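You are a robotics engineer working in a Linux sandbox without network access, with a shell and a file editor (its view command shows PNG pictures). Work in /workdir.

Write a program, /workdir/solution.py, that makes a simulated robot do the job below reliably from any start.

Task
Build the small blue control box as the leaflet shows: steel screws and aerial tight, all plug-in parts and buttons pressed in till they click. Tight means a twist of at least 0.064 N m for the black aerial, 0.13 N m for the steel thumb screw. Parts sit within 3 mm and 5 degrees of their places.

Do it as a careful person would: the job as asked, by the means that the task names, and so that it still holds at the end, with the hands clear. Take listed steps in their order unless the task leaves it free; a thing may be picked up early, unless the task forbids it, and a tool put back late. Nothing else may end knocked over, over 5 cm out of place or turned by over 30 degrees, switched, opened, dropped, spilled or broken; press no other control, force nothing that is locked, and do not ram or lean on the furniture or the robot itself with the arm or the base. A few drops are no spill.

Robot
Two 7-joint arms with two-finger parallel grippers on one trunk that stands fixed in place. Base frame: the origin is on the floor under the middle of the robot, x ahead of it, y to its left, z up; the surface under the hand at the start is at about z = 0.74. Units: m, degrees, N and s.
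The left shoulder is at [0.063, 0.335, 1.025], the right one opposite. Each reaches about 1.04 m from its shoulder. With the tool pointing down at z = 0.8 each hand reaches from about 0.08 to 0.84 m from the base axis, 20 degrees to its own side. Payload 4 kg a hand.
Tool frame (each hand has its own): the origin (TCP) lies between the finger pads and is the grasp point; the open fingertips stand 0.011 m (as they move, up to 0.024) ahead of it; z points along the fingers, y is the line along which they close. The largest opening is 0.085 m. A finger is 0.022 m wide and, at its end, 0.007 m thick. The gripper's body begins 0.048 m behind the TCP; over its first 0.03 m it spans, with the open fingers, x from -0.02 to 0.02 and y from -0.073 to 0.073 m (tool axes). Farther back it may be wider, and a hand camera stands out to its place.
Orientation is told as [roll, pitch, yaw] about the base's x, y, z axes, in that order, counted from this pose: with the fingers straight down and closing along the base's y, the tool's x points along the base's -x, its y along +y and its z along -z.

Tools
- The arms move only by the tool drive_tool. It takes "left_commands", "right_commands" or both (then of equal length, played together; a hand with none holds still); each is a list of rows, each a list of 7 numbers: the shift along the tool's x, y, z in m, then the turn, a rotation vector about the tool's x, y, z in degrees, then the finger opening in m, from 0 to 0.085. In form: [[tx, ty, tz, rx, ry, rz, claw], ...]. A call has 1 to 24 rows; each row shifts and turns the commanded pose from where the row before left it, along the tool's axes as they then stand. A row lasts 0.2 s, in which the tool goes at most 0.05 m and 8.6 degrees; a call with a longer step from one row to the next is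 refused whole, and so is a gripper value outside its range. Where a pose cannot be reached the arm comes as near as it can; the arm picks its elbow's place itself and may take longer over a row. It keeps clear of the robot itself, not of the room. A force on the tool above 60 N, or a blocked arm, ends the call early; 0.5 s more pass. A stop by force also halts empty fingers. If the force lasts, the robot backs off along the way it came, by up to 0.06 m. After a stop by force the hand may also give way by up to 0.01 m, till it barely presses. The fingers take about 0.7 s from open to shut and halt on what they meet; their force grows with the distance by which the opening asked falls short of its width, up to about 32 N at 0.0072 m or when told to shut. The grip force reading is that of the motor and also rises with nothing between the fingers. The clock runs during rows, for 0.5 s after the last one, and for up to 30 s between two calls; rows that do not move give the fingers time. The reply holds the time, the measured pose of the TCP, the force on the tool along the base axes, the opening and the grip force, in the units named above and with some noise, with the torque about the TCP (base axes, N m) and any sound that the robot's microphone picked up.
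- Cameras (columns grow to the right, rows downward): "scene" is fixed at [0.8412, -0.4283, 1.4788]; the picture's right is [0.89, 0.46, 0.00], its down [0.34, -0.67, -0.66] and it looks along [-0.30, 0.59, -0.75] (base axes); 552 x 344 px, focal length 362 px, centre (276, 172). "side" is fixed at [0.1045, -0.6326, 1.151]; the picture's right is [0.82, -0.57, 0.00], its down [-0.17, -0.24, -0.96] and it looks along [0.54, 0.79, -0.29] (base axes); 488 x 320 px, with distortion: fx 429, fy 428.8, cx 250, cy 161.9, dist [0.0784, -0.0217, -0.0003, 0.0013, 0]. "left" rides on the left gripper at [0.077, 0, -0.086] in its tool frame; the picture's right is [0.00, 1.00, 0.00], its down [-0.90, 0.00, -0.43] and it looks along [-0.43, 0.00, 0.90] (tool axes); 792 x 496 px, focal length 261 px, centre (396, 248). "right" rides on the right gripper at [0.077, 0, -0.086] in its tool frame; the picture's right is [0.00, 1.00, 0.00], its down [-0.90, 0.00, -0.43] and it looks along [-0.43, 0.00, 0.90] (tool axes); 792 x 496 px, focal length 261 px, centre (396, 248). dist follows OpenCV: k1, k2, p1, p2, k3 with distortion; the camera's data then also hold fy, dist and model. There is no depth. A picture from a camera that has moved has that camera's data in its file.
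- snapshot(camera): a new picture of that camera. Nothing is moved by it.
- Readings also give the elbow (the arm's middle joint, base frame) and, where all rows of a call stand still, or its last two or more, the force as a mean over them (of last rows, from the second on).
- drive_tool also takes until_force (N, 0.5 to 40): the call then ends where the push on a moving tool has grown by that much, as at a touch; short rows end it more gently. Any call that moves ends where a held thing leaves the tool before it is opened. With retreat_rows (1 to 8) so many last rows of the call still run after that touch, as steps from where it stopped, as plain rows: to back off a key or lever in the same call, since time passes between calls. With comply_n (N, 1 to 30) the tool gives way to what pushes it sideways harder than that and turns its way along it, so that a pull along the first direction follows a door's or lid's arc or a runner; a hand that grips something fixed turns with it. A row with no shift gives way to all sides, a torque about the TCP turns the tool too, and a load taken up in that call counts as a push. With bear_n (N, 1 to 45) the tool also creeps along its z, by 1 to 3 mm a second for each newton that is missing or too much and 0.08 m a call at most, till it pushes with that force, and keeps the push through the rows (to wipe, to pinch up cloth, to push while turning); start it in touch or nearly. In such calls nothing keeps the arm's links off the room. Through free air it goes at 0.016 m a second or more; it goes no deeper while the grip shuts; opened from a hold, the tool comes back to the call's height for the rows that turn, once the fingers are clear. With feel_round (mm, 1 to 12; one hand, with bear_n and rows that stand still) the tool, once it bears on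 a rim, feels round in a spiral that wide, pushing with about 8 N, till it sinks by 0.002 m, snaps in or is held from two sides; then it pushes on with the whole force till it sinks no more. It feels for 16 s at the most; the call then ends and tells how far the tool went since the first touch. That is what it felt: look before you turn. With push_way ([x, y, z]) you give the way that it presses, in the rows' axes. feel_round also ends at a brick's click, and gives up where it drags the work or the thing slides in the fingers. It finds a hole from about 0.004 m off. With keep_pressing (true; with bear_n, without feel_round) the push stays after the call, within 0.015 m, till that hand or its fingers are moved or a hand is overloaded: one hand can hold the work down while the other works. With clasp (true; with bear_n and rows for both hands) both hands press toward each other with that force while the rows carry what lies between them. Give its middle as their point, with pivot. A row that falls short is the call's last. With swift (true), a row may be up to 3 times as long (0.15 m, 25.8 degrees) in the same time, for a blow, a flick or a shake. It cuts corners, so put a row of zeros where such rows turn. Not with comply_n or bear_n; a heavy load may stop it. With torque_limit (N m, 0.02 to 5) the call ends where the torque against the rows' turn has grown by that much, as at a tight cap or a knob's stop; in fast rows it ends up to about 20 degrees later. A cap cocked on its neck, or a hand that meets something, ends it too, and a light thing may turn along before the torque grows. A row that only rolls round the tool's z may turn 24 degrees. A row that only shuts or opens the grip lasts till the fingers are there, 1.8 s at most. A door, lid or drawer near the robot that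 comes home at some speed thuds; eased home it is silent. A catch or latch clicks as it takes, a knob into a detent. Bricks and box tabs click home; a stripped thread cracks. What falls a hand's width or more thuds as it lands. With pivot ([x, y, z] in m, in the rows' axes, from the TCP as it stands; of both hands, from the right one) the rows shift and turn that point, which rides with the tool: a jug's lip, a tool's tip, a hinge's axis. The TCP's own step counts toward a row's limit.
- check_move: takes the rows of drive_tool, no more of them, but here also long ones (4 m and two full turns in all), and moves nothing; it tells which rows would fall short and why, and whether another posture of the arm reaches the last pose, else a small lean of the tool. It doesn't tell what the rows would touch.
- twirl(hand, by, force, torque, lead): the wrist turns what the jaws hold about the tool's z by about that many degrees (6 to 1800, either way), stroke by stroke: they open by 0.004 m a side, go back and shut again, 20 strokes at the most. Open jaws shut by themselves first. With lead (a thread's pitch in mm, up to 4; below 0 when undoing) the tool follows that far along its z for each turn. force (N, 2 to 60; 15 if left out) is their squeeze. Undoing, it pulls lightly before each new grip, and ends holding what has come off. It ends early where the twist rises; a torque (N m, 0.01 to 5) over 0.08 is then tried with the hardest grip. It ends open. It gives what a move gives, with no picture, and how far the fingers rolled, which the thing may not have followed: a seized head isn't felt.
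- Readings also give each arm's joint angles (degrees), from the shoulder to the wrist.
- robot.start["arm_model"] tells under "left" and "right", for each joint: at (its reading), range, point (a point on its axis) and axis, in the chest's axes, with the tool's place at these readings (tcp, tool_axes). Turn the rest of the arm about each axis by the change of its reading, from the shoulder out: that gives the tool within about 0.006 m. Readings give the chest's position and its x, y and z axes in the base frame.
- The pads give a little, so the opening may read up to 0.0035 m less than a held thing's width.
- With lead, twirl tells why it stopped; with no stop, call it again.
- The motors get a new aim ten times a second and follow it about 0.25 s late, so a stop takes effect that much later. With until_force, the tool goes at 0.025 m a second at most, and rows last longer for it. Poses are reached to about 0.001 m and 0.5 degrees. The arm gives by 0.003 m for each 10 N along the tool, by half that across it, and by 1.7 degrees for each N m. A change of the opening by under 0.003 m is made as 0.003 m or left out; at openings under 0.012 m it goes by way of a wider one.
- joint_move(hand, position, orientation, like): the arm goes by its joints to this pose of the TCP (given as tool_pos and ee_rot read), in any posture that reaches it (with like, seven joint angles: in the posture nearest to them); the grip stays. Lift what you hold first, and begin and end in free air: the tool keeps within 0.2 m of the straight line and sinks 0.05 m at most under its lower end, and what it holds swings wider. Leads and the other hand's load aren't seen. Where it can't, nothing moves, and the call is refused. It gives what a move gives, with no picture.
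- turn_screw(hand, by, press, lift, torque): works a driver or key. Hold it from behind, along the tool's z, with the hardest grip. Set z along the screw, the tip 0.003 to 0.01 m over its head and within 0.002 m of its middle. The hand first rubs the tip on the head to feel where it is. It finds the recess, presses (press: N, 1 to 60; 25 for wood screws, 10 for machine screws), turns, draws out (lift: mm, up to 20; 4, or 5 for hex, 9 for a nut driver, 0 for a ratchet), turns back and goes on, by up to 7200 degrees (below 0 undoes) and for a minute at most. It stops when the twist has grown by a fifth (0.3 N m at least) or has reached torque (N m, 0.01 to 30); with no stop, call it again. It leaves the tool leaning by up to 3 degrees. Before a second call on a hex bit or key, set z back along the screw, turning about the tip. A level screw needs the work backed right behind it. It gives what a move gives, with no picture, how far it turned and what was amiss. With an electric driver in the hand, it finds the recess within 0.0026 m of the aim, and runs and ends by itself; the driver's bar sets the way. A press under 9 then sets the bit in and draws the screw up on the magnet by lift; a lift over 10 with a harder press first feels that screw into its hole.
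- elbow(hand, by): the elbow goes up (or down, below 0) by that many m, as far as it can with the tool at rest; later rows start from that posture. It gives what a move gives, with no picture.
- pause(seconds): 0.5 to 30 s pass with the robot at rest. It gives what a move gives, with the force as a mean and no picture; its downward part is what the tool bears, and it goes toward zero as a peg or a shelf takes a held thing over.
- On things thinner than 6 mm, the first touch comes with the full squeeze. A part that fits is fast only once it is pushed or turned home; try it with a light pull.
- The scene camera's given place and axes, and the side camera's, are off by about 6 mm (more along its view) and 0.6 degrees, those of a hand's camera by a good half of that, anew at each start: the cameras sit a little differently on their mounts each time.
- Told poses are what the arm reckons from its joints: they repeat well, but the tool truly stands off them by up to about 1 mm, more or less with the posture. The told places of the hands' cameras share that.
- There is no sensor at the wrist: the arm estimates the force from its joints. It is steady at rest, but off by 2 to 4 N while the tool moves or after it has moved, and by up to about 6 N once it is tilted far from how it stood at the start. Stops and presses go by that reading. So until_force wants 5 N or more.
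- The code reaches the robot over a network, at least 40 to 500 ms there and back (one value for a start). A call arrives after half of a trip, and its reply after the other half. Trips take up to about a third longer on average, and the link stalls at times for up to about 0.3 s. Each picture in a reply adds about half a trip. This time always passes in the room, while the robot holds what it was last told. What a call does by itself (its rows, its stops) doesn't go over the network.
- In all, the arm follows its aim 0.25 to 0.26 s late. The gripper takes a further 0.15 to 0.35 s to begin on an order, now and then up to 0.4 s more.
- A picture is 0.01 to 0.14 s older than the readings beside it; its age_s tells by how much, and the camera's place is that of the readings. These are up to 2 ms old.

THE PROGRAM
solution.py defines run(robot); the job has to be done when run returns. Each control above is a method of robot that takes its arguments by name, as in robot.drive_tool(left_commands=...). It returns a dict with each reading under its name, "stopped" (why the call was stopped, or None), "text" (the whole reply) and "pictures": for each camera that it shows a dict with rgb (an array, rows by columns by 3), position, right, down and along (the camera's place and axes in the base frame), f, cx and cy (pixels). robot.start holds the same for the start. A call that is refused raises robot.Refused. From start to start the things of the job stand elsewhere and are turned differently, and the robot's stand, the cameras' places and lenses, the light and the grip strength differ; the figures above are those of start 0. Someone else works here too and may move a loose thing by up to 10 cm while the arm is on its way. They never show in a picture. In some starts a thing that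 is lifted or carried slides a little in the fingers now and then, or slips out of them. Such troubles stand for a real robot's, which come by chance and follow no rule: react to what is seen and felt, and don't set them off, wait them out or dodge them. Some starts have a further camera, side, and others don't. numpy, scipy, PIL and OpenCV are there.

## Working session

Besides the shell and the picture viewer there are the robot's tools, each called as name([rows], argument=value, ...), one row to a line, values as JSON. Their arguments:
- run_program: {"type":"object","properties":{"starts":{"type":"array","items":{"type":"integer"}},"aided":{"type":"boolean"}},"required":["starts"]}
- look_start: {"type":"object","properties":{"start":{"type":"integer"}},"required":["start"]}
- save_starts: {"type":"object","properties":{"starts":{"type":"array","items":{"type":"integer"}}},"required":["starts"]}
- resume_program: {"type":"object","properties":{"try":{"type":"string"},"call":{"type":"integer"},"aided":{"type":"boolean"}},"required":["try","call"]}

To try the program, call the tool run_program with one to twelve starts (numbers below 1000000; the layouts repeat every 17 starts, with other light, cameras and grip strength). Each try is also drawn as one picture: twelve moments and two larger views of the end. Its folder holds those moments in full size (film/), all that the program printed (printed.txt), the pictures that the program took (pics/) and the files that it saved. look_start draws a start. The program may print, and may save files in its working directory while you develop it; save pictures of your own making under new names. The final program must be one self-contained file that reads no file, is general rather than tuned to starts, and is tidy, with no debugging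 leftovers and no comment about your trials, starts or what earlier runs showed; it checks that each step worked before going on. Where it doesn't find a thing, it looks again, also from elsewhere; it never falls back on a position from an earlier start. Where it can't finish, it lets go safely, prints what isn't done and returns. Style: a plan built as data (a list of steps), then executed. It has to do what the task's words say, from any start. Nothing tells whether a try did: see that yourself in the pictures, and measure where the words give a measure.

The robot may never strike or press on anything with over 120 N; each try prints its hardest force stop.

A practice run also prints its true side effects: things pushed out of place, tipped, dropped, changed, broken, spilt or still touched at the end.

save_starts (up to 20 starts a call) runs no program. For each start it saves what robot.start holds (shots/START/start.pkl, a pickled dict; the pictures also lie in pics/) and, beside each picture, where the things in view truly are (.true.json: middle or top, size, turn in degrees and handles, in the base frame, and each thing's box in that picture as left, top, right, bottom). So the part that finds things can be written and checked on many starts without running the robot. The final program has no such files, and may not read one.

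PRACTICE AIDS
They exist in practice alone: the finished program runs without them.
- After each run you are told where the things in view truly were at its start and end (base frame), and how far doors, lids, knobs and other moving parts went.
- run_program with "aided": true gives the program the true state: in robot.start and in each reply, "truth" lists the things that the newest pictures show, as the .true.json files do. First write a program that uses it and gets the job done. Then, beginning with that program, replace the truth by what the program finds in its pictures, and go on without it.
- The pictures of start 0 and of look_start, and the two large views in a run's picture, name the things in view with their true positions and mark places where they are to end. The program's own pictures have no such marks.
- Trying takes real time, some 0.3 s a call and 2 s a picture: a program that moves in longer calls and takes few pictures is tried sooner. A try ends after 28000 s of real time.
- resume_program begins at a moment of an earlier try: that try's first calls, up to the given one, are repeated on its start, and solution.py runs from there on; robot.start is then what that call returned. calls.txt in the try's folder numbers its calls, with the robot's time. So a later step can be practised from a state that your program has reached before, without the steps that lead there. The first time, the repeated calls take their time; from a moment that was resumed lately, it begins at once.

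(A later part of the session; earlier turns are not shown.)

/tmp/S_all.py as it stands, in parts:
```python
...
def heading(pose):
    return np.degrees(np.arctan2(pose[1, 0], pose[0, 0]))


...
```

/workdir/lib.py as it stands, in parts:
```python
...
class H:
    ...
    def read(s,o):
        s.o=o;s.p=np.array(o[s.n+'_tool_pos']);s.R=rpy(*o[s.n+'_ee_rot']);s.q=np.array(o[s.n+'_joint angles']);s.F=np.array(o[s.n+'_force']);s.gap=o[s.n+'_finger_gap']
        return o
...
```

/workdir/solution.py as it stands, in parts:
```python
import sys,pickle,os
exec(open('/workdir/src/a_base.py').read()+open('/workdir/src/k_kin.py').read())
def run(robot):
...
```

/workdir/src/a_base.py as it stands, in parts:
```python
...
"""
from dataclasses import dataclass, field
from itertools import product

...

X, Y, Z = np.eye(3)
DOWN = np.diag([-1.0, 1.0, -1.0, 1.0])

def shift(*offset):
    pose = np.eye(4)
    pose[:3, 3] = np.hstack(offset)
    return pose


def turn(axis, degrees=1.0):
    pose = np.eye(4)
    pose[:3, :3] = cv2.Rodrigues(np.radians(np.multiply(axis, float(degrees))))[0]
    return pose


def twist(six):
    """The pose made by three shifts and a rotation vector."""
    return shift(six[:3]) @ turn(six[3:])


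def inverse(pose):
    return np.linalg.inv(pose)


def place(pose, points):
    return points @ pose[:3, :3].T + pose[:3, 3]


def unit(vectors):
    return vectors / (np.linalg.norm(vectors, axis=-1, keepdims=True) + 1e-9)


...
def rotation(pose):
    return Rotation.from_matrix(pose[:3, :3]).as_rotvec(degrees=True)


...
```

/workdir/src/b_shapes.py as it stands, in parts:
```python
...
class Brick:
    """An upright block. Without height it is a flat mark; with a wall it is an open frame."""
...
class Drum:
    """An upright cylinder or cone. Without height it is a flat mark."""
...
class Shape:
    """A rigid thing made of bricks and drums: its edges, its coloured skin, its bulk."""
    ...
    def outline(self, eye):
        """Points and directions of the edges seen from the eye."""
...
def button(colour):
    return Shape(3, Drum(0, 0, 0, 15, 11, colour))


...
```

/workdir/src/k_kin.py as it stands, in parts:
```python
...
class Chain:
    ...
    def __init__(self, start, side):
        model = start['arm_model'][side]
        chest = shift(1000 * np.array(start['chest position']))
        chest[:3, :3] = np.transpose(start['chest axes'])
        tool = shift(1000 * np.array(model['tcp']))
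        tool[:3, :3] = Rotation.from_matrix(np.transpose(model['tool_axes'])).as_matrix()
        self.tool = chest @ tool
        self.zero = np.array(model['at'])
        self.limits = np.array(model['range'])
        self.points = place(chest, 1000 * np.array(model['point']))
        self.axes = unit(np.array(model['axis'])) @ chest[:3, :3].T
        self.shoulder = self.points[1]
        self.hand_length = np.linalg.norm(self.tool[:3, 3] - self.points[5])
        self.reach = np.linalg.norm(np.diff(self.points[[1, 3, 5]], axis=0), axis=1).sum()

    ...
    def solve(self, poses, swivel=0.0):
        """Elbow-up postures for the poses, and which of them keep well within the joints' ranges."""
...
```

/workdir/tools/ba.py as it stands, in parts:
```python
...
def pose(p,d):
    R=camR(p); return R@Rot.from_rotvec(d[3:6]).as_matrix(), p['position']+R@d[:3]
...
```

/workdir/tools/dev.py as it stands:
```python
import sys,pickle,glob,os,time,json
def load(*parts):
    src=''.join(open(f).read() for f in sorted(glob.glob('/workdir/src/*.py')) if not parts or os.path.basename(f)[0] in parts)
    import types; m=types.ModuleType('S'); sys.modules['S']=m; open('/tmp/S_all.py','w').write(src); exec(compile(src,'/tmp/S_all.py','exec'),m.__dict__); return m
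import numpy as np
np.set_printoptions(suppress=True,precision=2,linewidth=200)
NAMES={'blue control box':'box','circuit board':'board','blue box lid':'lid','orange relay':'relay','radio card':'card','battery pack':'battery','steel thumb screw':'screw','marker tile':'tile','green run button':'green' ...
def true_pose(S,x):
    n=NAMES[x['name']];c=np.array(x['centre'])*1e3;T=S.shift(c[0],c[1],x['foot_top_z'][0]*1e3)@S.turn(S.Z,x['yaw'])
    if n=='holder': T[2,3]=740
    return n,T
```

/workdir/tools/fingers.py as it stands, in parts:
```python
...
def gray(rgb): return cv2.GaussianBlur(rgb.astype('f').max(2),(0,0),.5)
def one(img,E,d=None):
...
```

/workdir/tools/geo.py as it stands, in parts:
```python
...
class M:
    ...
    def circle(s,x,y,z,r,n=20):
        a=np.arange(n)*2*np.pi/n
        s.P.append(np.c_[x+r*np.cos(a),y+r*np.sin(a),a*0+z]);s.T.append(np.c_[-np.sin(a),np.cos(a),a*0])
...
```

View /workdir/view/a.png

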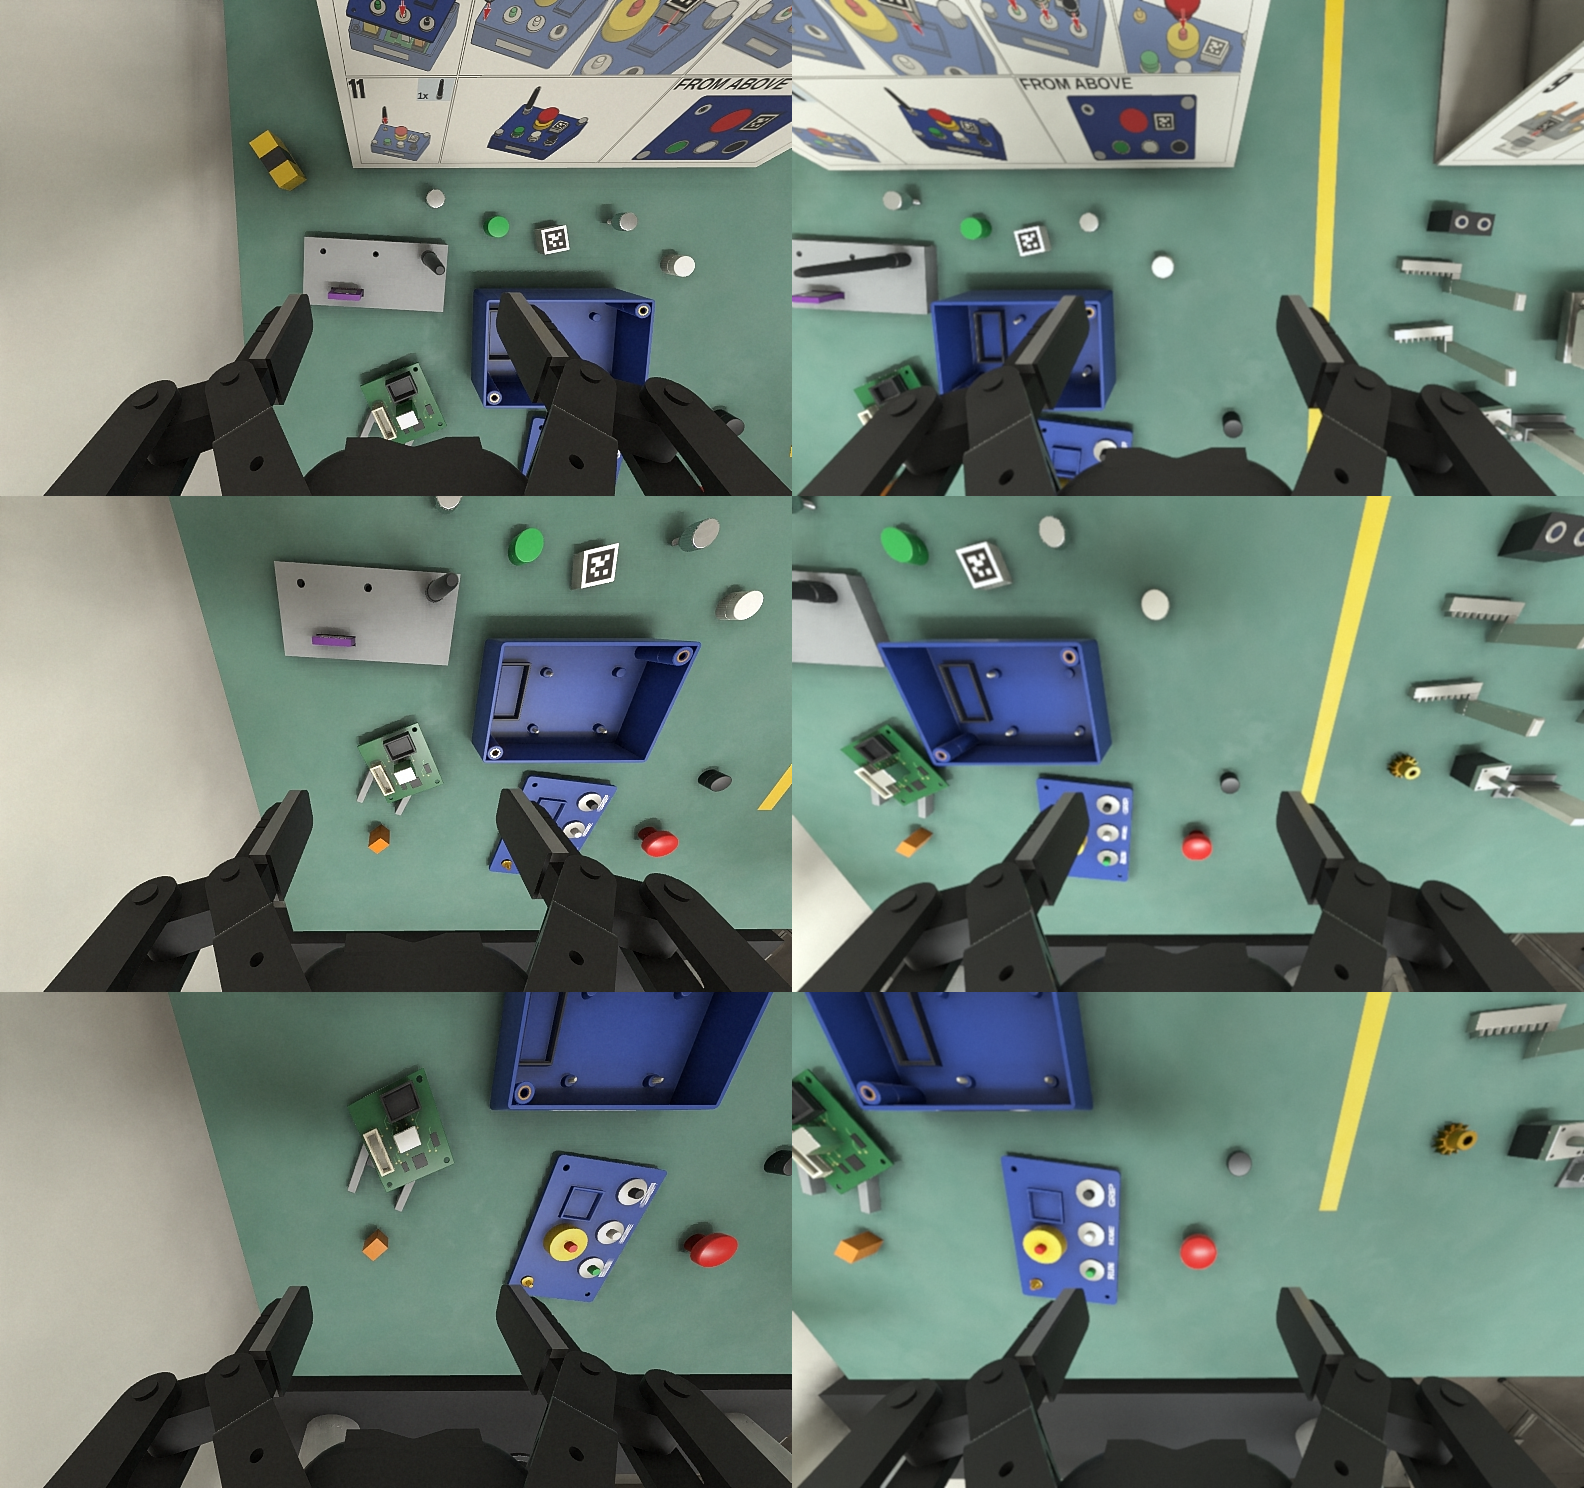

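View /workdir/start0/pics/000_scene.png

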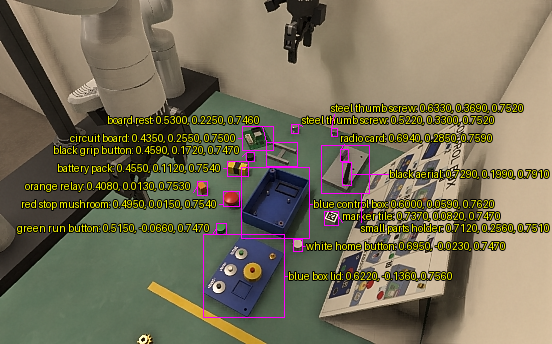

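```bash
cd /workdir && cat > /tmp/t.py <<'E'
import sys; sys.path.insert(0,'/workdir/tools')
from dev import *
from collections import Counter,defaultdict
C=defaultdict(Counter);F=Counter()
for s in range(57):
    seen={}
    for f in glob.glob(f'shots/{s}/pics/*.true.json')+glob.glob(f'shots/{s}/*.true.json'):
        t=json.load(open(f)); t=t['things'] if isinstance(t,dict) else t
        for x in t:
            if x['name'] in NAMES: seen[x['name'],tuple(x['centre'])]=x
    for x in seen.values(): C[NAMES[x['name']]][(round(x['foot_top_z'][0]*1e3-740),x.get('tilt',0))]+=1
    d=pickle.load(open(f'shots/{s}/start.pkl','rb'))
    for h in('left','right'):
        p=d['pictures'][h];F[(p['f'],p['cx'],p['cy'],p['rgb'].shape,'dist' in p)]+=1
for k,v in C.items(): print(k,dict(v))
print(F)
E
python3 /tmp/t.py; python3 -c "
import numpy as np; np.set_printoptions(suppress=True,precision=2); print(np.load('/workdir/tools/fingersE2.npy').reshape(-1,6))"; ls runs; tail -12 runs/019_start18/calls.txt 2>/dev/null | cut -c1-200; ls view
```

```text
box {(0, 0): 57}
board {(0, 0): 38, (12, 0): 7, (0, 16): 3, (0, 12): 3, (0, 17): 3, (0, 9): 3}
lid {(0, 0): 57}
relay {(0, 0): 57}
card {(6, 0): 57}
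battery {(0, 0): 57}
screw {(0, 0): 114}
tile {(0, 0): 57}
green {(0, 0): 57}
white {(0, 0): 57}
black {(0, 0): 57}
mushroom {(0, 0): 57}
aerial {(14, 0): 57}
rest {(0, 0): 47}
holder {(0, 0): 17}
Counter({(261.0, 396.0, 248.0, (496, 792, 3), False): 114})
[[  9.91 -50.48   9.04   9.62 -44.33   9.14]
 [  4.9  -42.57  11.22  -9.93 -42.83  11.51]
 [-11.29 -42.71   8.51 -11.05 -42.54 -21.92]
 [ 11.94 -70.38 -65.65  11.73 -73.79 -40.51]
 [ 17.03 -28.98 -67.53  16.96 -38.54 -56.32]
 [ 16.47 -30.26 -47.83  16.67 -20.65 -59.07]
 [-12.24 -62.28 -38.41 -12.44 -60.37 -54.21]
 [  6.66 -69.07 -33.67   6.8  -63.3  -31.79]
 [  9.17 -19.63 -47.79  10.17 -11.55 -48.33]
 [  8.65 -12.7  -47.27  10.3   -6.33 -48.63]
 [  6.64 -56.01 -19.46   6.89 -55.76  -9.13]]
002_start0
003_start0
004_start0
007_start0
008_start0
009_start0
010_start0
011_start0
012_start0
013_start0
014_start0
015_start0
016_start0
017_start1
017_start14
017_start16
017_start17
017_start2
017_start3
017_start5
017_start6
017_start7
017_start9
018_start17
019_start13
019_start18
019_start19
019_start20
019_start21
019_start22
019_start23
019_start24
019_start25
15 34.4 s joint_move
16 35.6 s pause
17 35.9 s snapshot
18 38.0 s joint_move
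19 39.3 s pause
20 39.5 s snapshot
21 41.8 s joint_move
22 43.0 s pause
23 43.2 s snapshot
24 45.1 s joint_move
25 46.4 s pause
26 46.6 s snapshot
a.png
b.png
c.png
m.png
m2.png
```

```bash
cd /workdir && python3 - <<'E'
import re
s=open('src/a_base.py').read()
s=s.replace("from dataclasses import dataclass, field\n","from dataclasses import dataclass, replace\nfrom functools import lru_cache\n")
s=s.replace("X, Y, Z = np.eye(3)\n","TABLE = 740.0\nX, Y, Z = np.eye(3)\n")
open('src/a_base.py','w').write(s)
E
cat > src/c_hand.py <<'E'
OPEN = 85.0
WRIST = Shape(14, Drum(0, 0, -350, -55, 47, 'any'), Brick(65, 0, -115, -72, 70, 50, 'any'),
              Brick(10, 0, -200, -115, 140, 90, 'any'))


def fingertip(gap):
    """How far the fingertips stand ahead of the grasp point."""
    return np.sqrt(57.15 ** 2 - (gap / 2 - 5.5) ** 2) - 33.04


@lru_cache(maxsize=None)
def fingers(gap):
    tip = fingertip(gap)
    pieces = [Brick(0, side * (gap + thick) / 2, tip - back, tip - front, 22, thick, 'any')
              for side in (-1, 1) for thick, front, back in [(7, 0, 18), (13.5, 18, 42)]]
    return Shape(7, *pieces, Brick(0, 0, -78, tip - 42, 40, max(gap + 64, 100), 'any'))


@dataclass(eq=False)
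class Body:
    """A shape somewhere in the room."""
    shape: Shape
    pose: np.ndarray = None

    @property
    def middle(self):
        return place(self.pose, self.shape.middle)

    @property
    def points(self):
        return place(self.pose, np.vstack([self.shape.edge_points, self.shape.skin]))

    def gap_to(self, points):
        return self.shape.gap_to(place(inverse(self.pose), points))

    def hides(self, points, eye):
        back = inverse(self.pose)
        return self.shape.hides(place(back, points), place(back, eye), skin=-1.0)


E
cat > src/d_view.py <<'E'
# ---------------------------------------------------------------- pictures

MOUNT = shift(76.8, 0, -86.2) @ turn(Y, -25.5) @ turn(Z, 90)
MAT = np.array([0.435, 0.55, 0.5])

# Hue, saturation, value facing up and value facing sideways, once the mat is brought to its own colour.
COLOURS = {
    'mat': ((143, 175), (0.13, 0.36), (0.2, 0.85), (0.2, 0.85)),
    'blue': ((205, 250), (0.3, 1), (0.05, 9), (0.05, 9)),
    'yellow': ((42, 72), (0.35, 1), (0.3, 9), (0.15, 9)),
    'orange': ((20, 44), (0.35, 1), (0.3, 9), (0.15, 9)),
    'red': ((-25, 18), (0.35, 1), (0.2, 9), (0.1, 9)),
    'purple': ((255, 310), (0.2, 1), (0.2, 9), (0.05, 9)),
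    'green': ((95, 146), (0.2, 1), (0.15, 9), (0.1, 9)),
    'white': ((-90, 330), (0, 0.17), (0.72, 9), (0.25, 9)),
    'steel': ((-90, 330), (0, 0.17), (0.5, 9), (0.12, 9)),
    'grey': ((-90, 330), (0, 0.13), (0.33, 0.85), (0.15, 0.7)),
    'black': ((-90, 330), (0, 0.22), (0, 0.55), (0, 0.33)),
}

# Edges of one open finger in the tool frame, each from end to end with the finger on its right.
FINGER_EDGES = np.array([
    [9.91, -50.48, 9.04, 9.62, -44.33, 9.14], [4.9, -42.57, 11.22, -9.93, -42.83, 11.51],
    [-11.29, -42.71, 8.51, -11.05, -42.54, -21.92], [11.94, -70.38, -65.65, 11.73, -73.79, -40.51],
    [17.03, -28.98, -67.53, 16.96, -38.54, -56.32], [16.47, -30.26, -47.83, 16.67, -20.65, -59.07],
    [-12.24, -62.28, -38.41, -12.44, -60.37, -54.21], [6.66, -69.07, -33.67, 6.8, -63.3, -31.79],
    [9.17, -19.63, -47.79, 10.17, -11.55, -48.33], [8.65, -12.7, -47.27, 10.3, -6.33, -48.63],
    [6.64, -56.01, -19.46, 6.89, -55.76, -9.13]]).reshape(-1, 2, 3)


def sample(image, pixels):
    pixels = pixels.astype(np.float32)
    return cv2.remap(image, pixels[..., 0], pixels[..., 1], cv2.INTER_CUBIC, borderMode=cv2.BORDER_REPLICATE)


class Camera:
    """A pinhole at a pose."""

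    def __init__(self, picture, pose):
        self.pose, self.eye = pose, pose[:3, 3]
        self.focal = picture['f']
        self.centre = np.array([picture['cx'], picture['cy']]) - 0.5
        self.frame = np.array(picture['rgb'].shape[1::-1])

    def project(self, points):
        ahead = (points - self.eye) @ self.pose[:3, :3]
        return self.centre + self.focal * ahead[..., :2] / np.maximum(ahead[..., 2:], 1)

    def across(self, points, tangents):
        """Pixels of edge points, the edges' normals there, and how far a millimetre's shift moves each edge."""
        pixels = self.project(points)
        along = unit(self.project(points + 0.1 * tangents) - pixels)
        normals = np.column_stack([along[:, 1], -along[:, 0]])
        rates = np.column_stack([np.sum((self.project(points + 0.1 * axis) - pixels) * normals, 1) for axis in (X, Y, Z)])
        return pixels, normals, 10 * rates


def nearest_edges(image, pixels, normals, reach, rising=False):
    """How far along each normal the likeliest edge lies, and its contrast."""
    steps = np.arange(-np.ceil(reach) - 1, np.ceil(reach) + 1.1, 0.5)
    lines = pixels[:, None] + normals[:, None] * steps[:, None]
    aside = (normals[:, ::-1] * [-1, 1])[:, None]
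    profile = sum(sample(image, lines + k * aside) for k in (-1, 0, 1)) / 3
    slope = profile[:, 2:] - profile[:, :-2]
    slope = slope.mean(2) if rising else np.linalg.norm(slope, axis=2)
    before, here, after = slope[:, :-2], slope[:, 1:-1], slope[:, 2:]
    peaks = np.maximum(here, 0) * (here >= before) * (here > after)
    best = np.arange(len(pixels)), np.argmax(np.sqrt(peaks) * np.exp(-(steps[2:-2] / reach) ** 2), 1)
    nudge = (before - after)[best] / (before + after - 2 * here - 1e-9)[best] / 4
    return steps[2:-2][best[1]] + nudge.clip(-0.25, 0.25), peaks[best] / (profile[:, 2:-2][best].max(1) + 0.2)


def settle(points, rates, offsets, weights, reach, slack, moved):
    """The small twist that best lays edge points on the edges found, at a cost for leaving the first guess."""
    rows = np.hstack([rates, np.radians(np.cross(points, rates))]) * slack
    step = np.zeros(6)
    for scale in reach * np.array([1, 0.5, 0.3, 0.25, 0.25]):
        weighted = rows.T * weights / (1 + ((offsets - rows @ step) / scale) ** 2)
        step = np.linalg.solve(weighted @ rows + np.eye(6), weighted @ offsets - moved / (slack + 1e-9))
    return step * slack


def calibrate(picture):
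    """Where a hand's camera sits in the tool frame, from its picture of the open fingers."""
    image = cv2.GaussianBlur(picture['rgb'].max(2).astype(np.float32) / 255, (0, 0), 0.5)
    edges = np.vstack([FINGER_EDGES, FINGER_EDGES[:, ::-1] * [1, -1, 1]])
    tangents = np.repeat(edges[:, 1] - edges[:, 0], 10, 0)
    points = np.repeat(edges[:, 0], 10, 0) + tangents * np.tile(np.linspace(0, 1, 10), len(edges))[:, None]
    points, tangents = place(inverse(MOUNT), points), unit(tangents) @ MOUNT[:3, :3]
    camera = Camera(picture, np.eye(4))
    _, normals, _ = camera.across(points, tangents)
    guesses = np.array(list(product(*[np.arange(-8, 8.1, 0.8)] * 2, np.arange(-12, 12.1, 1.5))))
    pixels = camera.project(points + guesses[:, None])
    slopes = np.gradient(cv2.GaussianBlur(np.log(image + 0.04), (0, 0), 2))[::-1]
    rises = sum(sample(slope, pixels) * normal for slope, normal in zip(slopes, normals.T))
    moved = np.r_[guesses[rises.clip(-0.08, 0.12).mean(1).argmax()], 0, 0, 0]
    for reach in (8, 5, 3, 2, 2, 2):
        now = place(twist(moved), points)
        pixels, normals, rates = camera.across(now, tangents)
        offsets, contrasts = nearest_edges(np.dstack([image] * 2), pixels, normals, reach, rising=True)
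        weights = 10.0 * (contrasts > 0.06) * (pixels[:, 1] < camera.frame[1] - 4)
        moved += settle(now, rates, offsets, weights, reach * 0.7, np.array([3, 3, 5, 0.4, 0.4, 0.4]), moved)
    return MOUNT @ inverse(twist(moved)) @ shift(0, 0, -1.1)


class View(Camera):
    """A hand camera's picture, balanced on the mat's colour and sorted into colour classes."""

    def __init__(self, picture, pose, hand):
        super().__init__(picture, pose)
        self.hand = hand
        rgb = cv2.GaussianBlur(picture['rgb'].astype(np.float32), (0, 0), 0.6)
        spots = np.array(list(product(range(280, 800, 6), range(-300, 400, 6), [TABLE])))
        pixels = self.project(spots[self.sees(spots)]).astype(int)
        colours = rgb[pixels[:, 1], pixels[:, 0]]
        greenish = colours[(colours.argmax(1) == 1) & (colours[:, 1] > 50)]
        self.image = rgb * (MAT / (np.median(greenish, 0) if len(greenish) > 20 else 255 * MAT)).astype(np.float32)
        hue, saturation, value = cv2.split(cv2.cvtColor(self.image, cv2.COLOR_RGB2HSV))
        hue = (hue + 30) % 360 - 30
        saturation *= value / (value + 0.03)
        self.classes = np.zeros(hue.shape, np.int32)
        for index, ((hues, saturations, *values), side) in enumerate(product(COLOURS.values(), (0, 1))):
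            member = np.ones(hue.shape, bool)
            for plane, (low, high) in zip((hue, saturation, value), (hues, saturations, values[side])):
                member &= (plane >= low) & (plane <= high)
            self.classes |= member.astype(np.int32) << index

    def sees(self, points, others=()):
        pixels = self.project(points)
        seen = np.all((pixels > 4) & (pixels < self.frame - 5), 1)
        for body in [self.hand, *others]:
            seen[seen] = ~body.hides(points[seen], self.eye)
        return seen

    def shows(self, points, flags):
        """Whether the pixel of each point is in one of the flagged colour classes."""
        pixels = np.clip(self.project(points) + 0.5, 0, self.frame - 1).astype(int)
        return self.classes[pixels[..., 1], pixels[..., 0]] & flags > 0

    def edges(self, body, others, reach):
        """The body's edge points in sight, their rates, and the offsets and weights of the edges near them."""
        points, tangents = body.shape.outline(place(inverse(body.pose), self.eye))
        points, tangents = place(body.pose, points), tangents @ body.pose[:3, :3].T
        seen = self.sees(points, others)
        if not seen.any():
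            return np.zeros((0, 3)), np.zeros((0, 3)), np.zeros(0), np.zeros(0)
        pixels, normals, rates = self.across(points[seen], tangents[seen])
        offsets, contrasts = nearest_edges(self.image, pixels, normals, reach)
        return points[seen], rates, offsets, np.clip((contrasts - 0.025) / 0.08, 0, 1)

    def colours(self, body, others):
        """For the body's coloured skin in sight: how squarely it faces the camera, and whether its colour is right."""
        shape = body.shape
        points, normals = place(body.pose, shape.skin), shape.normals @ body.pose[:3, :3].T
        facing = np.sum(normals * unit(self.eye - points), 1)
        seen = (facing > 0.1) & (shape.colours != 'any')
        seen[seen] = ~shape.hides(shape.skin[seen], place(inverse(body.pose), self.eye)) & self.sees(points[seen], others)
        return facing[seen], self.shows(points[seen], colour_flags(shape.colours[seen], normals[seen, 2] < 0.7))


def colour_flags(colours, sideways=False):
    names = list(COLOURS)
    return np.array([1 << 2 * names.index(colour) for colour in colours], int) << np.asarray(sideways, int)


E
cat > src/e_fit.py <<'E'
# ---------------------------------------------------------------- finding things

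LEVEL = np.array([10, 10, 0, 0, 0, 15.0])
LOOSE = np.array([10, 10, 6, 10, 10, 15.0])


def in_the_way(body, views, others):
    """Those of the others that stand near the lines of sight to the body."""
    lines = np.vstack([np.linspace(body.middle, view.eye, 12) for view in views])
    return [other for other in others
            if np.linalg.norm(lines - other.middle, axis=1).min() < other.shape.size + body.shape.size]


def fit(body, views, others=(), slack=LEVEL, reaches=(6, 4, 2.5, 2, 1.5)):
    """The body moved so that its edges lie on those in the views."""
    others = in_the_way(body, views, others)
    moved = np.zeros(6)
    for reach in reaches:
        points, rates, offsets, weights = map(np.concatenate, zip(*[view.edges(body, others, reach) for view in views]))
        step = settle(points - body.middle, rates, offsets, 2 * weights, reach, slack, moved)
        body = Body(body.shape, shift(body.middle) @ twist(step) @ shift(-body.middle) @ body.pose)
        moved += step
    return body


def likeness(body, views, others=()):
    """From 0 to 1, how well the views show the body's edges and colours."""
    others = in_the_way(body, views, others)
    _, _, offsets, weights = map(np.concatenate, zip(*[view.edges(body, others, 2) for view in views]))
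    facing, right = map(np.concatenate, zip(*[view.colours(body, others) for view in views]))
    edges = np.sum(weights * np.exp(-(offsets / 1.3) ** 2)) / (len(weights) + 3)
    return edges * (facing @ right) / (facing.sum() + 1)
E
cat > /tmp/dv.py <<'E'
import sys; sys.path.insert(0,'/workdir/tools')
from dev import *
import cv2
def shapes(S): return dict(box=S.BOX,board=S.BOARD,lid=S.LID,relay=S.RELAY,card=S.CARD,battery=S.BATTERY,screw=S.SCREW,tile=S.TILE,green=S.button('green'),white=S.button('white'),black=S.button('black'),mushroom=S.MUSHROOM,aerial=S.AERIAL,rest=S.REST,holder=S.HOLDER)
def told(S,p):
    C=np.eye(4);C[:3,:3]=S.Rotation.from_matrix(np.array([p['right'],p['down'],p['along']]).T).as_matrix();C[:3,3]=np.array(p['position'])*1e3;return C
def views(S,s):
    d=pickle.load(open(f'/workdir/data/s{s}.pkl','rb'));st=pickle.load(open(f'/workdir/shots/{s}/start.pkl','rb'))
    cal={h:S.calibrate(st['pictures'][h]) for h in('left','right')};V=[]
    for p in d['views']:
        T=told(S,p)@S.inverse(S.MOUNT);T[:3,3]=np.array(p['tool'])*1e3
        V.append(S.View(p,T@cal[p['side']],S.Body(S.fingers(85),T)));V[-1].rgb=p['rgb']
    return d,V,cal
def draw(S,v,body,others=(),zoom=3,size=240):
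    pts=v.edges(body,others,2)[0];c=v.project(body.middle)
    A=np.array([[zoom,0,size/2-c[0]*zoom],[0,zoom,size/2-c[1]*zoom]]);im=cv2.warpAffine(np.ascontiguousarray((255*np.clip(v.image,0,1)**.8).astype(np.uint8)[:,:,::-1]),A,(size,size),flags=cv2.INTER_CUBIC)
    for u in v.project(pts)@A[:,:2].T+A[:,2]: cv2.circle(im,(int(u[0]*8),int(u[1]*8)),7,(0,0,255),-1,cv2.LINE_AA,3)
    return im
E
cp /tmp/dv.py tools/dv.py
cat > /tmp/t.py <<'E'
import sys; sys.path.insert(0,'/workdir/tools')
from dv import *
import fingers as F
S=load('a','b','c','d','e'); E=np.load('tools/fingersE2.npy')
print(S.MOUNT)
t0=time.time();out=[]
for s in range(0,57,2):
    st=pickle.load(open(f'/workdir/shots/{s}/start.pkl','rb'))
    for h in('left','right'):
        p=st['pictures'][h];a=S.calibrate(p);d,_=F.one(F.gray(p['rgb']),E);b=S.MOUNT@S.twist(d+[0,0,-1.1,0,0,0]);e=S.inverse(b)@a
        out.append(np.r_[e[:3,3],S.rotation(e)])
out=np.array(out);print(out.mean(0),out.std(0),abs(out).max(0),time.time()-t0)
E
python3 /tmp/t.py
```

```text
[[  0.    -0.9   -0.43  76.8 ]
 [  1.     0.     0.     0.  ]
 [  0.    -0.43   0.9  -86.2 ]
 [  0.     0.     0.     1.  ]]
[ 0. -0. -0.  0.  0.  0.] [0.01 0.02 0.01 0.02 0.01 0.  ] [0.06 0.09 0.05 0.08 0.02 0.01] 17.019711017608643
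```

```bash
cd /workdir && ls -la src tools | head -40 && cat > /tmp/t.py <<'E'
import sys; sys.path.insert(0,'/workdir/tools')
from dv import *
from collections import defaultdict
S=load('a','b','c','d','e'); SH=shapes(S)
R=defaultdict(list); COL=defaultdict(list); t0=time.time()
for s in (13,18,19,20,21,22,23,24,25):
    d,V,cal=views(S,s)
    B=[(true_pose(S,x),x) for x in d['truth'] if x['name'] in NAMES]
    bodies=[S.Body(SH[n],T) for (n,T),x in B]
    ims=[]
    for ((n,T),x),b in zip(B,bodies):
        if x.get('tilt'): continue
        oth=[o for o in bodies if o is not b]
        vs=sorted([v for v in V if v.sees(b.middle[None]+[0,0,b.shape.high[2]/2+2],oth)[0]],key=lambda v:np.linalg.norm(v.eye-b.middle))[:3]
        if not vs: print(s,n,'unseen'); continue
        f=S.fit(b,vs,oth);e=S.inverse(T)@f.pose
        R[n].append([*(f.pose-T)[:2,3],S.heading(e),S.likeness(f,vs,oth)])
        ims.append(draw(S,vs[0],f,oth,zoom=min(4,100/b.shape.size)))
        for v in vs:
            sh=f.shape;P=S.place(f.pose,sh.skin);N=sh.normals@f.pose[:3,:3].T
            ok=((N*S.unit(v.eye-P)).sum(1)>.25)&(sh.colours!='any')&~sh.hides(sh.skin,S.place(S.inverse(f.pose),v.eye))&v.sees(P,oth)
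            if not ok.any(): continue
            u=(v.project(P[ok])+.5).astype(int);hsv=cv2.cvtColor(v.image[u[:,1],u[:,0]][None],cv2.COLOR_RGB2HSV)[0];hsv[:,0]=(hsv[:,0]+30)%360-30;hsv[:,1]*=hsv[:,2]/(hsv[:,2]+.03)
            right=v.shows(P[ok],S.colour_flags(sh.colours[ok],N[ok,2]<.7))
            for c,sd,h,r in zip(sh.colours[ok],N[ok,2]<.7,hsv,right): COL[n,str(c),bool(sd)].append([*h,r])
    if s==18:
        ims+=[ims[0]*0]*(-len(ims)%6);cv2.imwrite('view/a.png',np.vstack([np.hstack(ims[i:i+6]) for i in range(0,len(ims),6)]))
for n,r in R.items():
    r=np.array(r);print(f'{n:9}',r.mean(0),r.std(0),abs(r[:,:3]).max(0),r[:,3].min().round(2))
for k,r in sorted(COL.items()):
    r=np.array(r);print(k,np.percentile(r[:,0],[8,50,92]).round(),np.percentile(r[:,1],[8,50,92]),np.percentile(r[:,2],[8,50,92]),r[:,3].mean().round(2))
print(time.time()-t0)
E
python3 /tmp/t.py
```

```text
src:
total 48
drwxr-xr-x  2 agent agent  4096 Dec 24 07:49 .
drwxr-xr-x 11 agent agent  4096 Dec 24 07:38 ..
-rw-r--r--  1 agent agent  1784 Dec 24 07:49 a_base.py
-rw-r--r--  1 agent agent 10541 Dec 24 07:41 b_shapes.py
-rw-r--r--  1 agent agent  1233 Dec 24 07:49 c_hand.py
-rw-r--r--  1 agent agent  9176 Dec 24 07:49 d_view.py
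-rw-r--r--  1 agent agent  1603 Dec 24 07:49 e_fit.py
-rw-r--r--  1 agent agent  3428 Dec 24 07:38 k_kin.py

tools:
total 76
drwxr-xr-x  2 agent agent 4096 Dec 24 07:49 .
drwxr-xr-x 11 agent agent 4096 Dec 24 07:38 ..
-rw-r--r--  1 agent agent  176 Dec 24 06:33 D0.npy
-rw-r--r--  1 agent agent 2118 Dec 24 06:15 ba.py
-rw-r--r--  1 agent agent  991 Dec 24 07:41 dev.py
-rw-r--r--  1 agent agent 1359 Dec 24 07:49 dv.py
-rw-r--r--  1 agent agent 4870 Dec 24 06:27 fingers.py
-rw-r--r--  1 agent agent  656 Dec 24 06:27 fingersE.npy
-rw-r--r--  1 agent agent  656 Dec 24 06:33 fingersE2.npy
-rw-r--r--  1 agent agent 6624 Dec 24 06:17 geo.py
-rw-r--r--  1 agent agent 2586 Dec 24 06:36 m1.py
-rw-r--r--  1 agent agent 1270 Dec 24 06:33 m2.py
-rw-r--r--  1 agent agent 2808 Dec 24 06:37 m3.py
-rw-r--r--  1 agent agent  945 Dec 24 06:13 mont.py
-rw-r--r--  1 agent agent 1404 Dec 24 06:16 ortho.py
-rw-r--r--  1 agent agent  670 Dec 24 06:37 t.py
-rw-r--r--  1 agent agent  902 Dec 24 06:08 tab.py
18 rest unseen
box       [ 0.21  0.3  -0.1   0.7 ] [0.35 0.85 0.28 0.04] [0.88 1.75 0.5 ] 0.64
lid       [-0.04 -0.08  0.12  0.69] [0.38 0.8  0.17 0.06] [0.77 1.67 0.31] 0.56
relay     [0.11 0.   0.3  0.7 ] [0.46 0.61 0.86 0.06] [0.85 1.22 1.58] 0.6
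card      [ 0.19 -0.31 -0.32  0.69] [0.88 0.44 0.5  0.07] [1.48 0.88 0.91] 0.59
battery   [ 0.36 -0.26  0.04  0.73] [0.76 0.53 0.25 0.06] [1.5  0.98 0.42] 0.66
screw     [ 0.1  -0.25  0.    0.56] [0.64 0.8  0.01 0.11] [1.57 1.72 0.02] 0.37
tile      [-0.1  -0.02  0.12  0.74] [0.67 0.92 0.3  0.09] [1.17 1.82 0.63] 0.57
green     [ 0.02 -0.18 -0.    0.73] [0.56 0.72 0.01 0.06] [0.93 1.56 0.03] 0.63
white     [0.05 0.2  0.   0.78] [0.54 0.5  0.01 0.08] [0.95 0.86 0.02] 0.64
black     [-0.36 -0.49 -0.    0.66] [0.55 0.81 0.01 0.11] [1.07 2.12 0.01] 0.47
mushroom  [-0.01  0.02 -0.01  0.74] [0.54 0.82 0.02 0.06] [0.83 1.64 0.05] 0.65
aerial    [-0.25 -0.76 -0.    0.73] [0.73 1.03 0.01 0.05] [1.42 3.33 0.04] 0.61
rest      [-0.14 -0.18 -0.05  0.69] [0.65 0.28 0.26 0.1 ] [1.25 0.67 0.6 ] 0.47
holder    [ 0.02 -0.05 -0.02  0.8 ] [0.57 0.56 0.25 0.08] [0.96 0.8  0.57] 0.6
board     [-0.21 -0.13 -0.03  0.54] [0.62 0.5  0.31 0.08] [1.48 1.2  0.43] 0.43
('aerial', 'black', False) [-12.  29. 317.] [0.01 0.03 0.07] [0.17 0.25 0.35] 1.0
('aerial', 'black', True) [  7.  96. 245.] [0.01 0.03 0.08] [0.13 0.16 0.29] 0.95
('battery', 'black', False) [-9. 25. 43.] [0.03 0.08 0.31] [0.2  0.27 0.44] 0.86
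('battery', 'black', True) [ 50.  69. 147.] [0.08 0.21 0.44] [0.09 0.13 0.27] 0.56
('battery', 'yellow', False) [45. 47. 51.] [0.52 0.71 0.77] [0.77 0.95 1.01] 0.95
('battery', 'yellow', True) [47. 48. 56.] [0.39 0.71 0.8 ] [0.28 0.42 0.59] 0.94
('black', 'black', False) [-19.  30. 294.] [0.01 0.03 0.07] [0.23 0.32 0.53] 0.92
('black', 'black', True) [ 53. 137. 154.] [0.08 0.17 0.27] [0.09 0.14 0.25] 0.8
('board', 'black', False) [-16.  69. 304.] [0.01 0.03 0.1 ] [0.17 0.25 0.39] 1.0
('board', 'black', True) [  5. 104. 137.] [0.03 0.13 0.38] [0.09 0.14 0.28] 0.69
('board', 'green', False) [ 98. 132. 136.] [0.09 0.31 0.45] [0.25 0.41 0.62] 0.72
('board', 'steel', False) [ 27.  47. 227.] [0.02 0.06 0.11] [0.69 0.82 1.05] 1.0
('board', 'steel', True) [ 91. 114. 130.] [0.17 0.29 0.39] [0.19 0.27 0.36] 0.08
('board', 'white', False) [40. 48. 77.] [0.06 0.1  0.15] [0.61 0.8  0.89] 0.78
('board', 'white', True) [ 39.  52. 104.] [0.12 0.17 0.27] [0.31 0.43 0.63] 0.43
('box', 'blue', False) [227. 229. 233.] [0.37 0.51 0.58] [0.25 0.52 0.67] 0.96
('box', 'blue', True) [217. 227. 231.] [0.39 0.6  0.69] [0.18 0.29 0.41] 0.94
('card', 'purple', False) [283. 284. 287.] [0.41 0.47 0.51] [0.45 0.54 0.64] 1.0
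('card', 'purple', True) [-11. 285. 312.] [0.05 0.26 0.49] [0.22 0.32 0.43] 0.58
('green', 'green', False) [129. 131. 133.] [0.32 0.49 0.58] [0.64 0.72 0.82] 1.0
('green', 'green', True) [109. 133. 140.] [0.33 0.55 0.65] [0.22 0.29 0.39] 0.94
('holder', 'grey', False) [-21.  22. 320.] [0.01 0.02 0.05] [0.46 0.62 0.73] 0.99
('holder', 'grey', True) [ 91. 152. 240.] [0.01 0.03 0.05] [0.2  0.3  0.35] 1.0
('lid', 'black', False) [-18.  15. 292.] [0.03 0.04 0.09] [0.18 0.32 0.49] 1.0
('lid', 'black', True) [ 11.  29. 100.] [0.04 0.11 0.18] [0.12 0.19 0.54] 0.71
('lid', 'blue', False) [228. 230. 233.] [0.29 0.48 0.56] [0.48 0.64 0.76] 0.91
('lid', 'blue', True) [212. 228. 232.] [0.28 0.51 0.62] [0.18 0.36 0.47] 0.9
('lid', 'green', False) [128. 130. 132.] [0.3  0.45 0.54] [0.58 0.71 0.83] 1.0
('lid', 'green', True) [ 97. 120. 183.] [0.06 0.25 0.46] [0.26 0.34 0.84] 0.61
('lid', 'red', False) [1. 3. 9.] [0.5  0.67 0.75] [0.76 0.87 1.03] 0.97
('lid', 'red', True) [15. 21. 34.] [0.74 0.86 0.91] [0.46 0.55 0.73] 0.25
('lid', 'white', False) [ 19.  39. 234.] [0.02 0.07 0.13] [0.62 0.85 1.25] 0.72
('lid', 'white', True) [ 32. 233. 251.] [0.07 0.16 0.44] [0.34 0.47 0.68] 0.57
('lid', 'yellow', False) [47. 49. 56.] [0.48 0.65 0.78] [0.84 0.94 1.14] 0.99
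('lid', 'yellow', True) [36. 44. 47.] [0.31 0.64 0.77] [0.29 0.4  0.53] 0.66
('mushroom', 'red', False) [0. 2. 3.] [0.48 0.7  0.74] [0.7  0.84 0.94] 0.98
('mushroom', 'red', True) [ 3.  5. 11.] [0.43 0.66 0.75] [0.17 0.42 0.56] 0.96
('relay', 'orange', False) [25. 29. 33.] [0.4  0.69 0.79] [0.72 0.9  0.99] 0.92
('relay', 'orange', True) [27. 29. 38.] [0.33 0.66 0.79] [0.28 0.39 0.56] 0.91
('rest', 'grey', False) [-16. 134. 316.] [0.01 0.02 0.05] [0.44 0.63 0.73] 0.95
('rest', 'grey', True) [ 51. 139. 187.] [0.01 0.04 0.13] [0.2  0.3  0.37] 0.91
('screw', 'steel', False) [ 19.  40. 226.] [0.02 0.06 0.09] [0.59 0.7  1.08] 0.99
('screw', 'steel', True) [118. 151. 160.] [0.06 0.18 0.23] [0.28 0.35 0.48] 0.42
('tile', 'white', False) [ 25. 218. 261.] [0.01 0.05 0.12] [0.74 0.96 1.1 ] 0.92
('tile', 'white', True) [ 49.  74. 134.] [0.04 0.08 0.12] [0.3  0.4  0.57] 0.96
('white', 'white', False) [ 13.  72. 232.] [0.01 0.04 0.09] [0.84 0.95 1.06] 1.0
('white', 'white', True) [ 49.  74. 130.] [0.05 0.09 0.12] [0.31 0.41 0.59] 0.99
14.31301999092102
```

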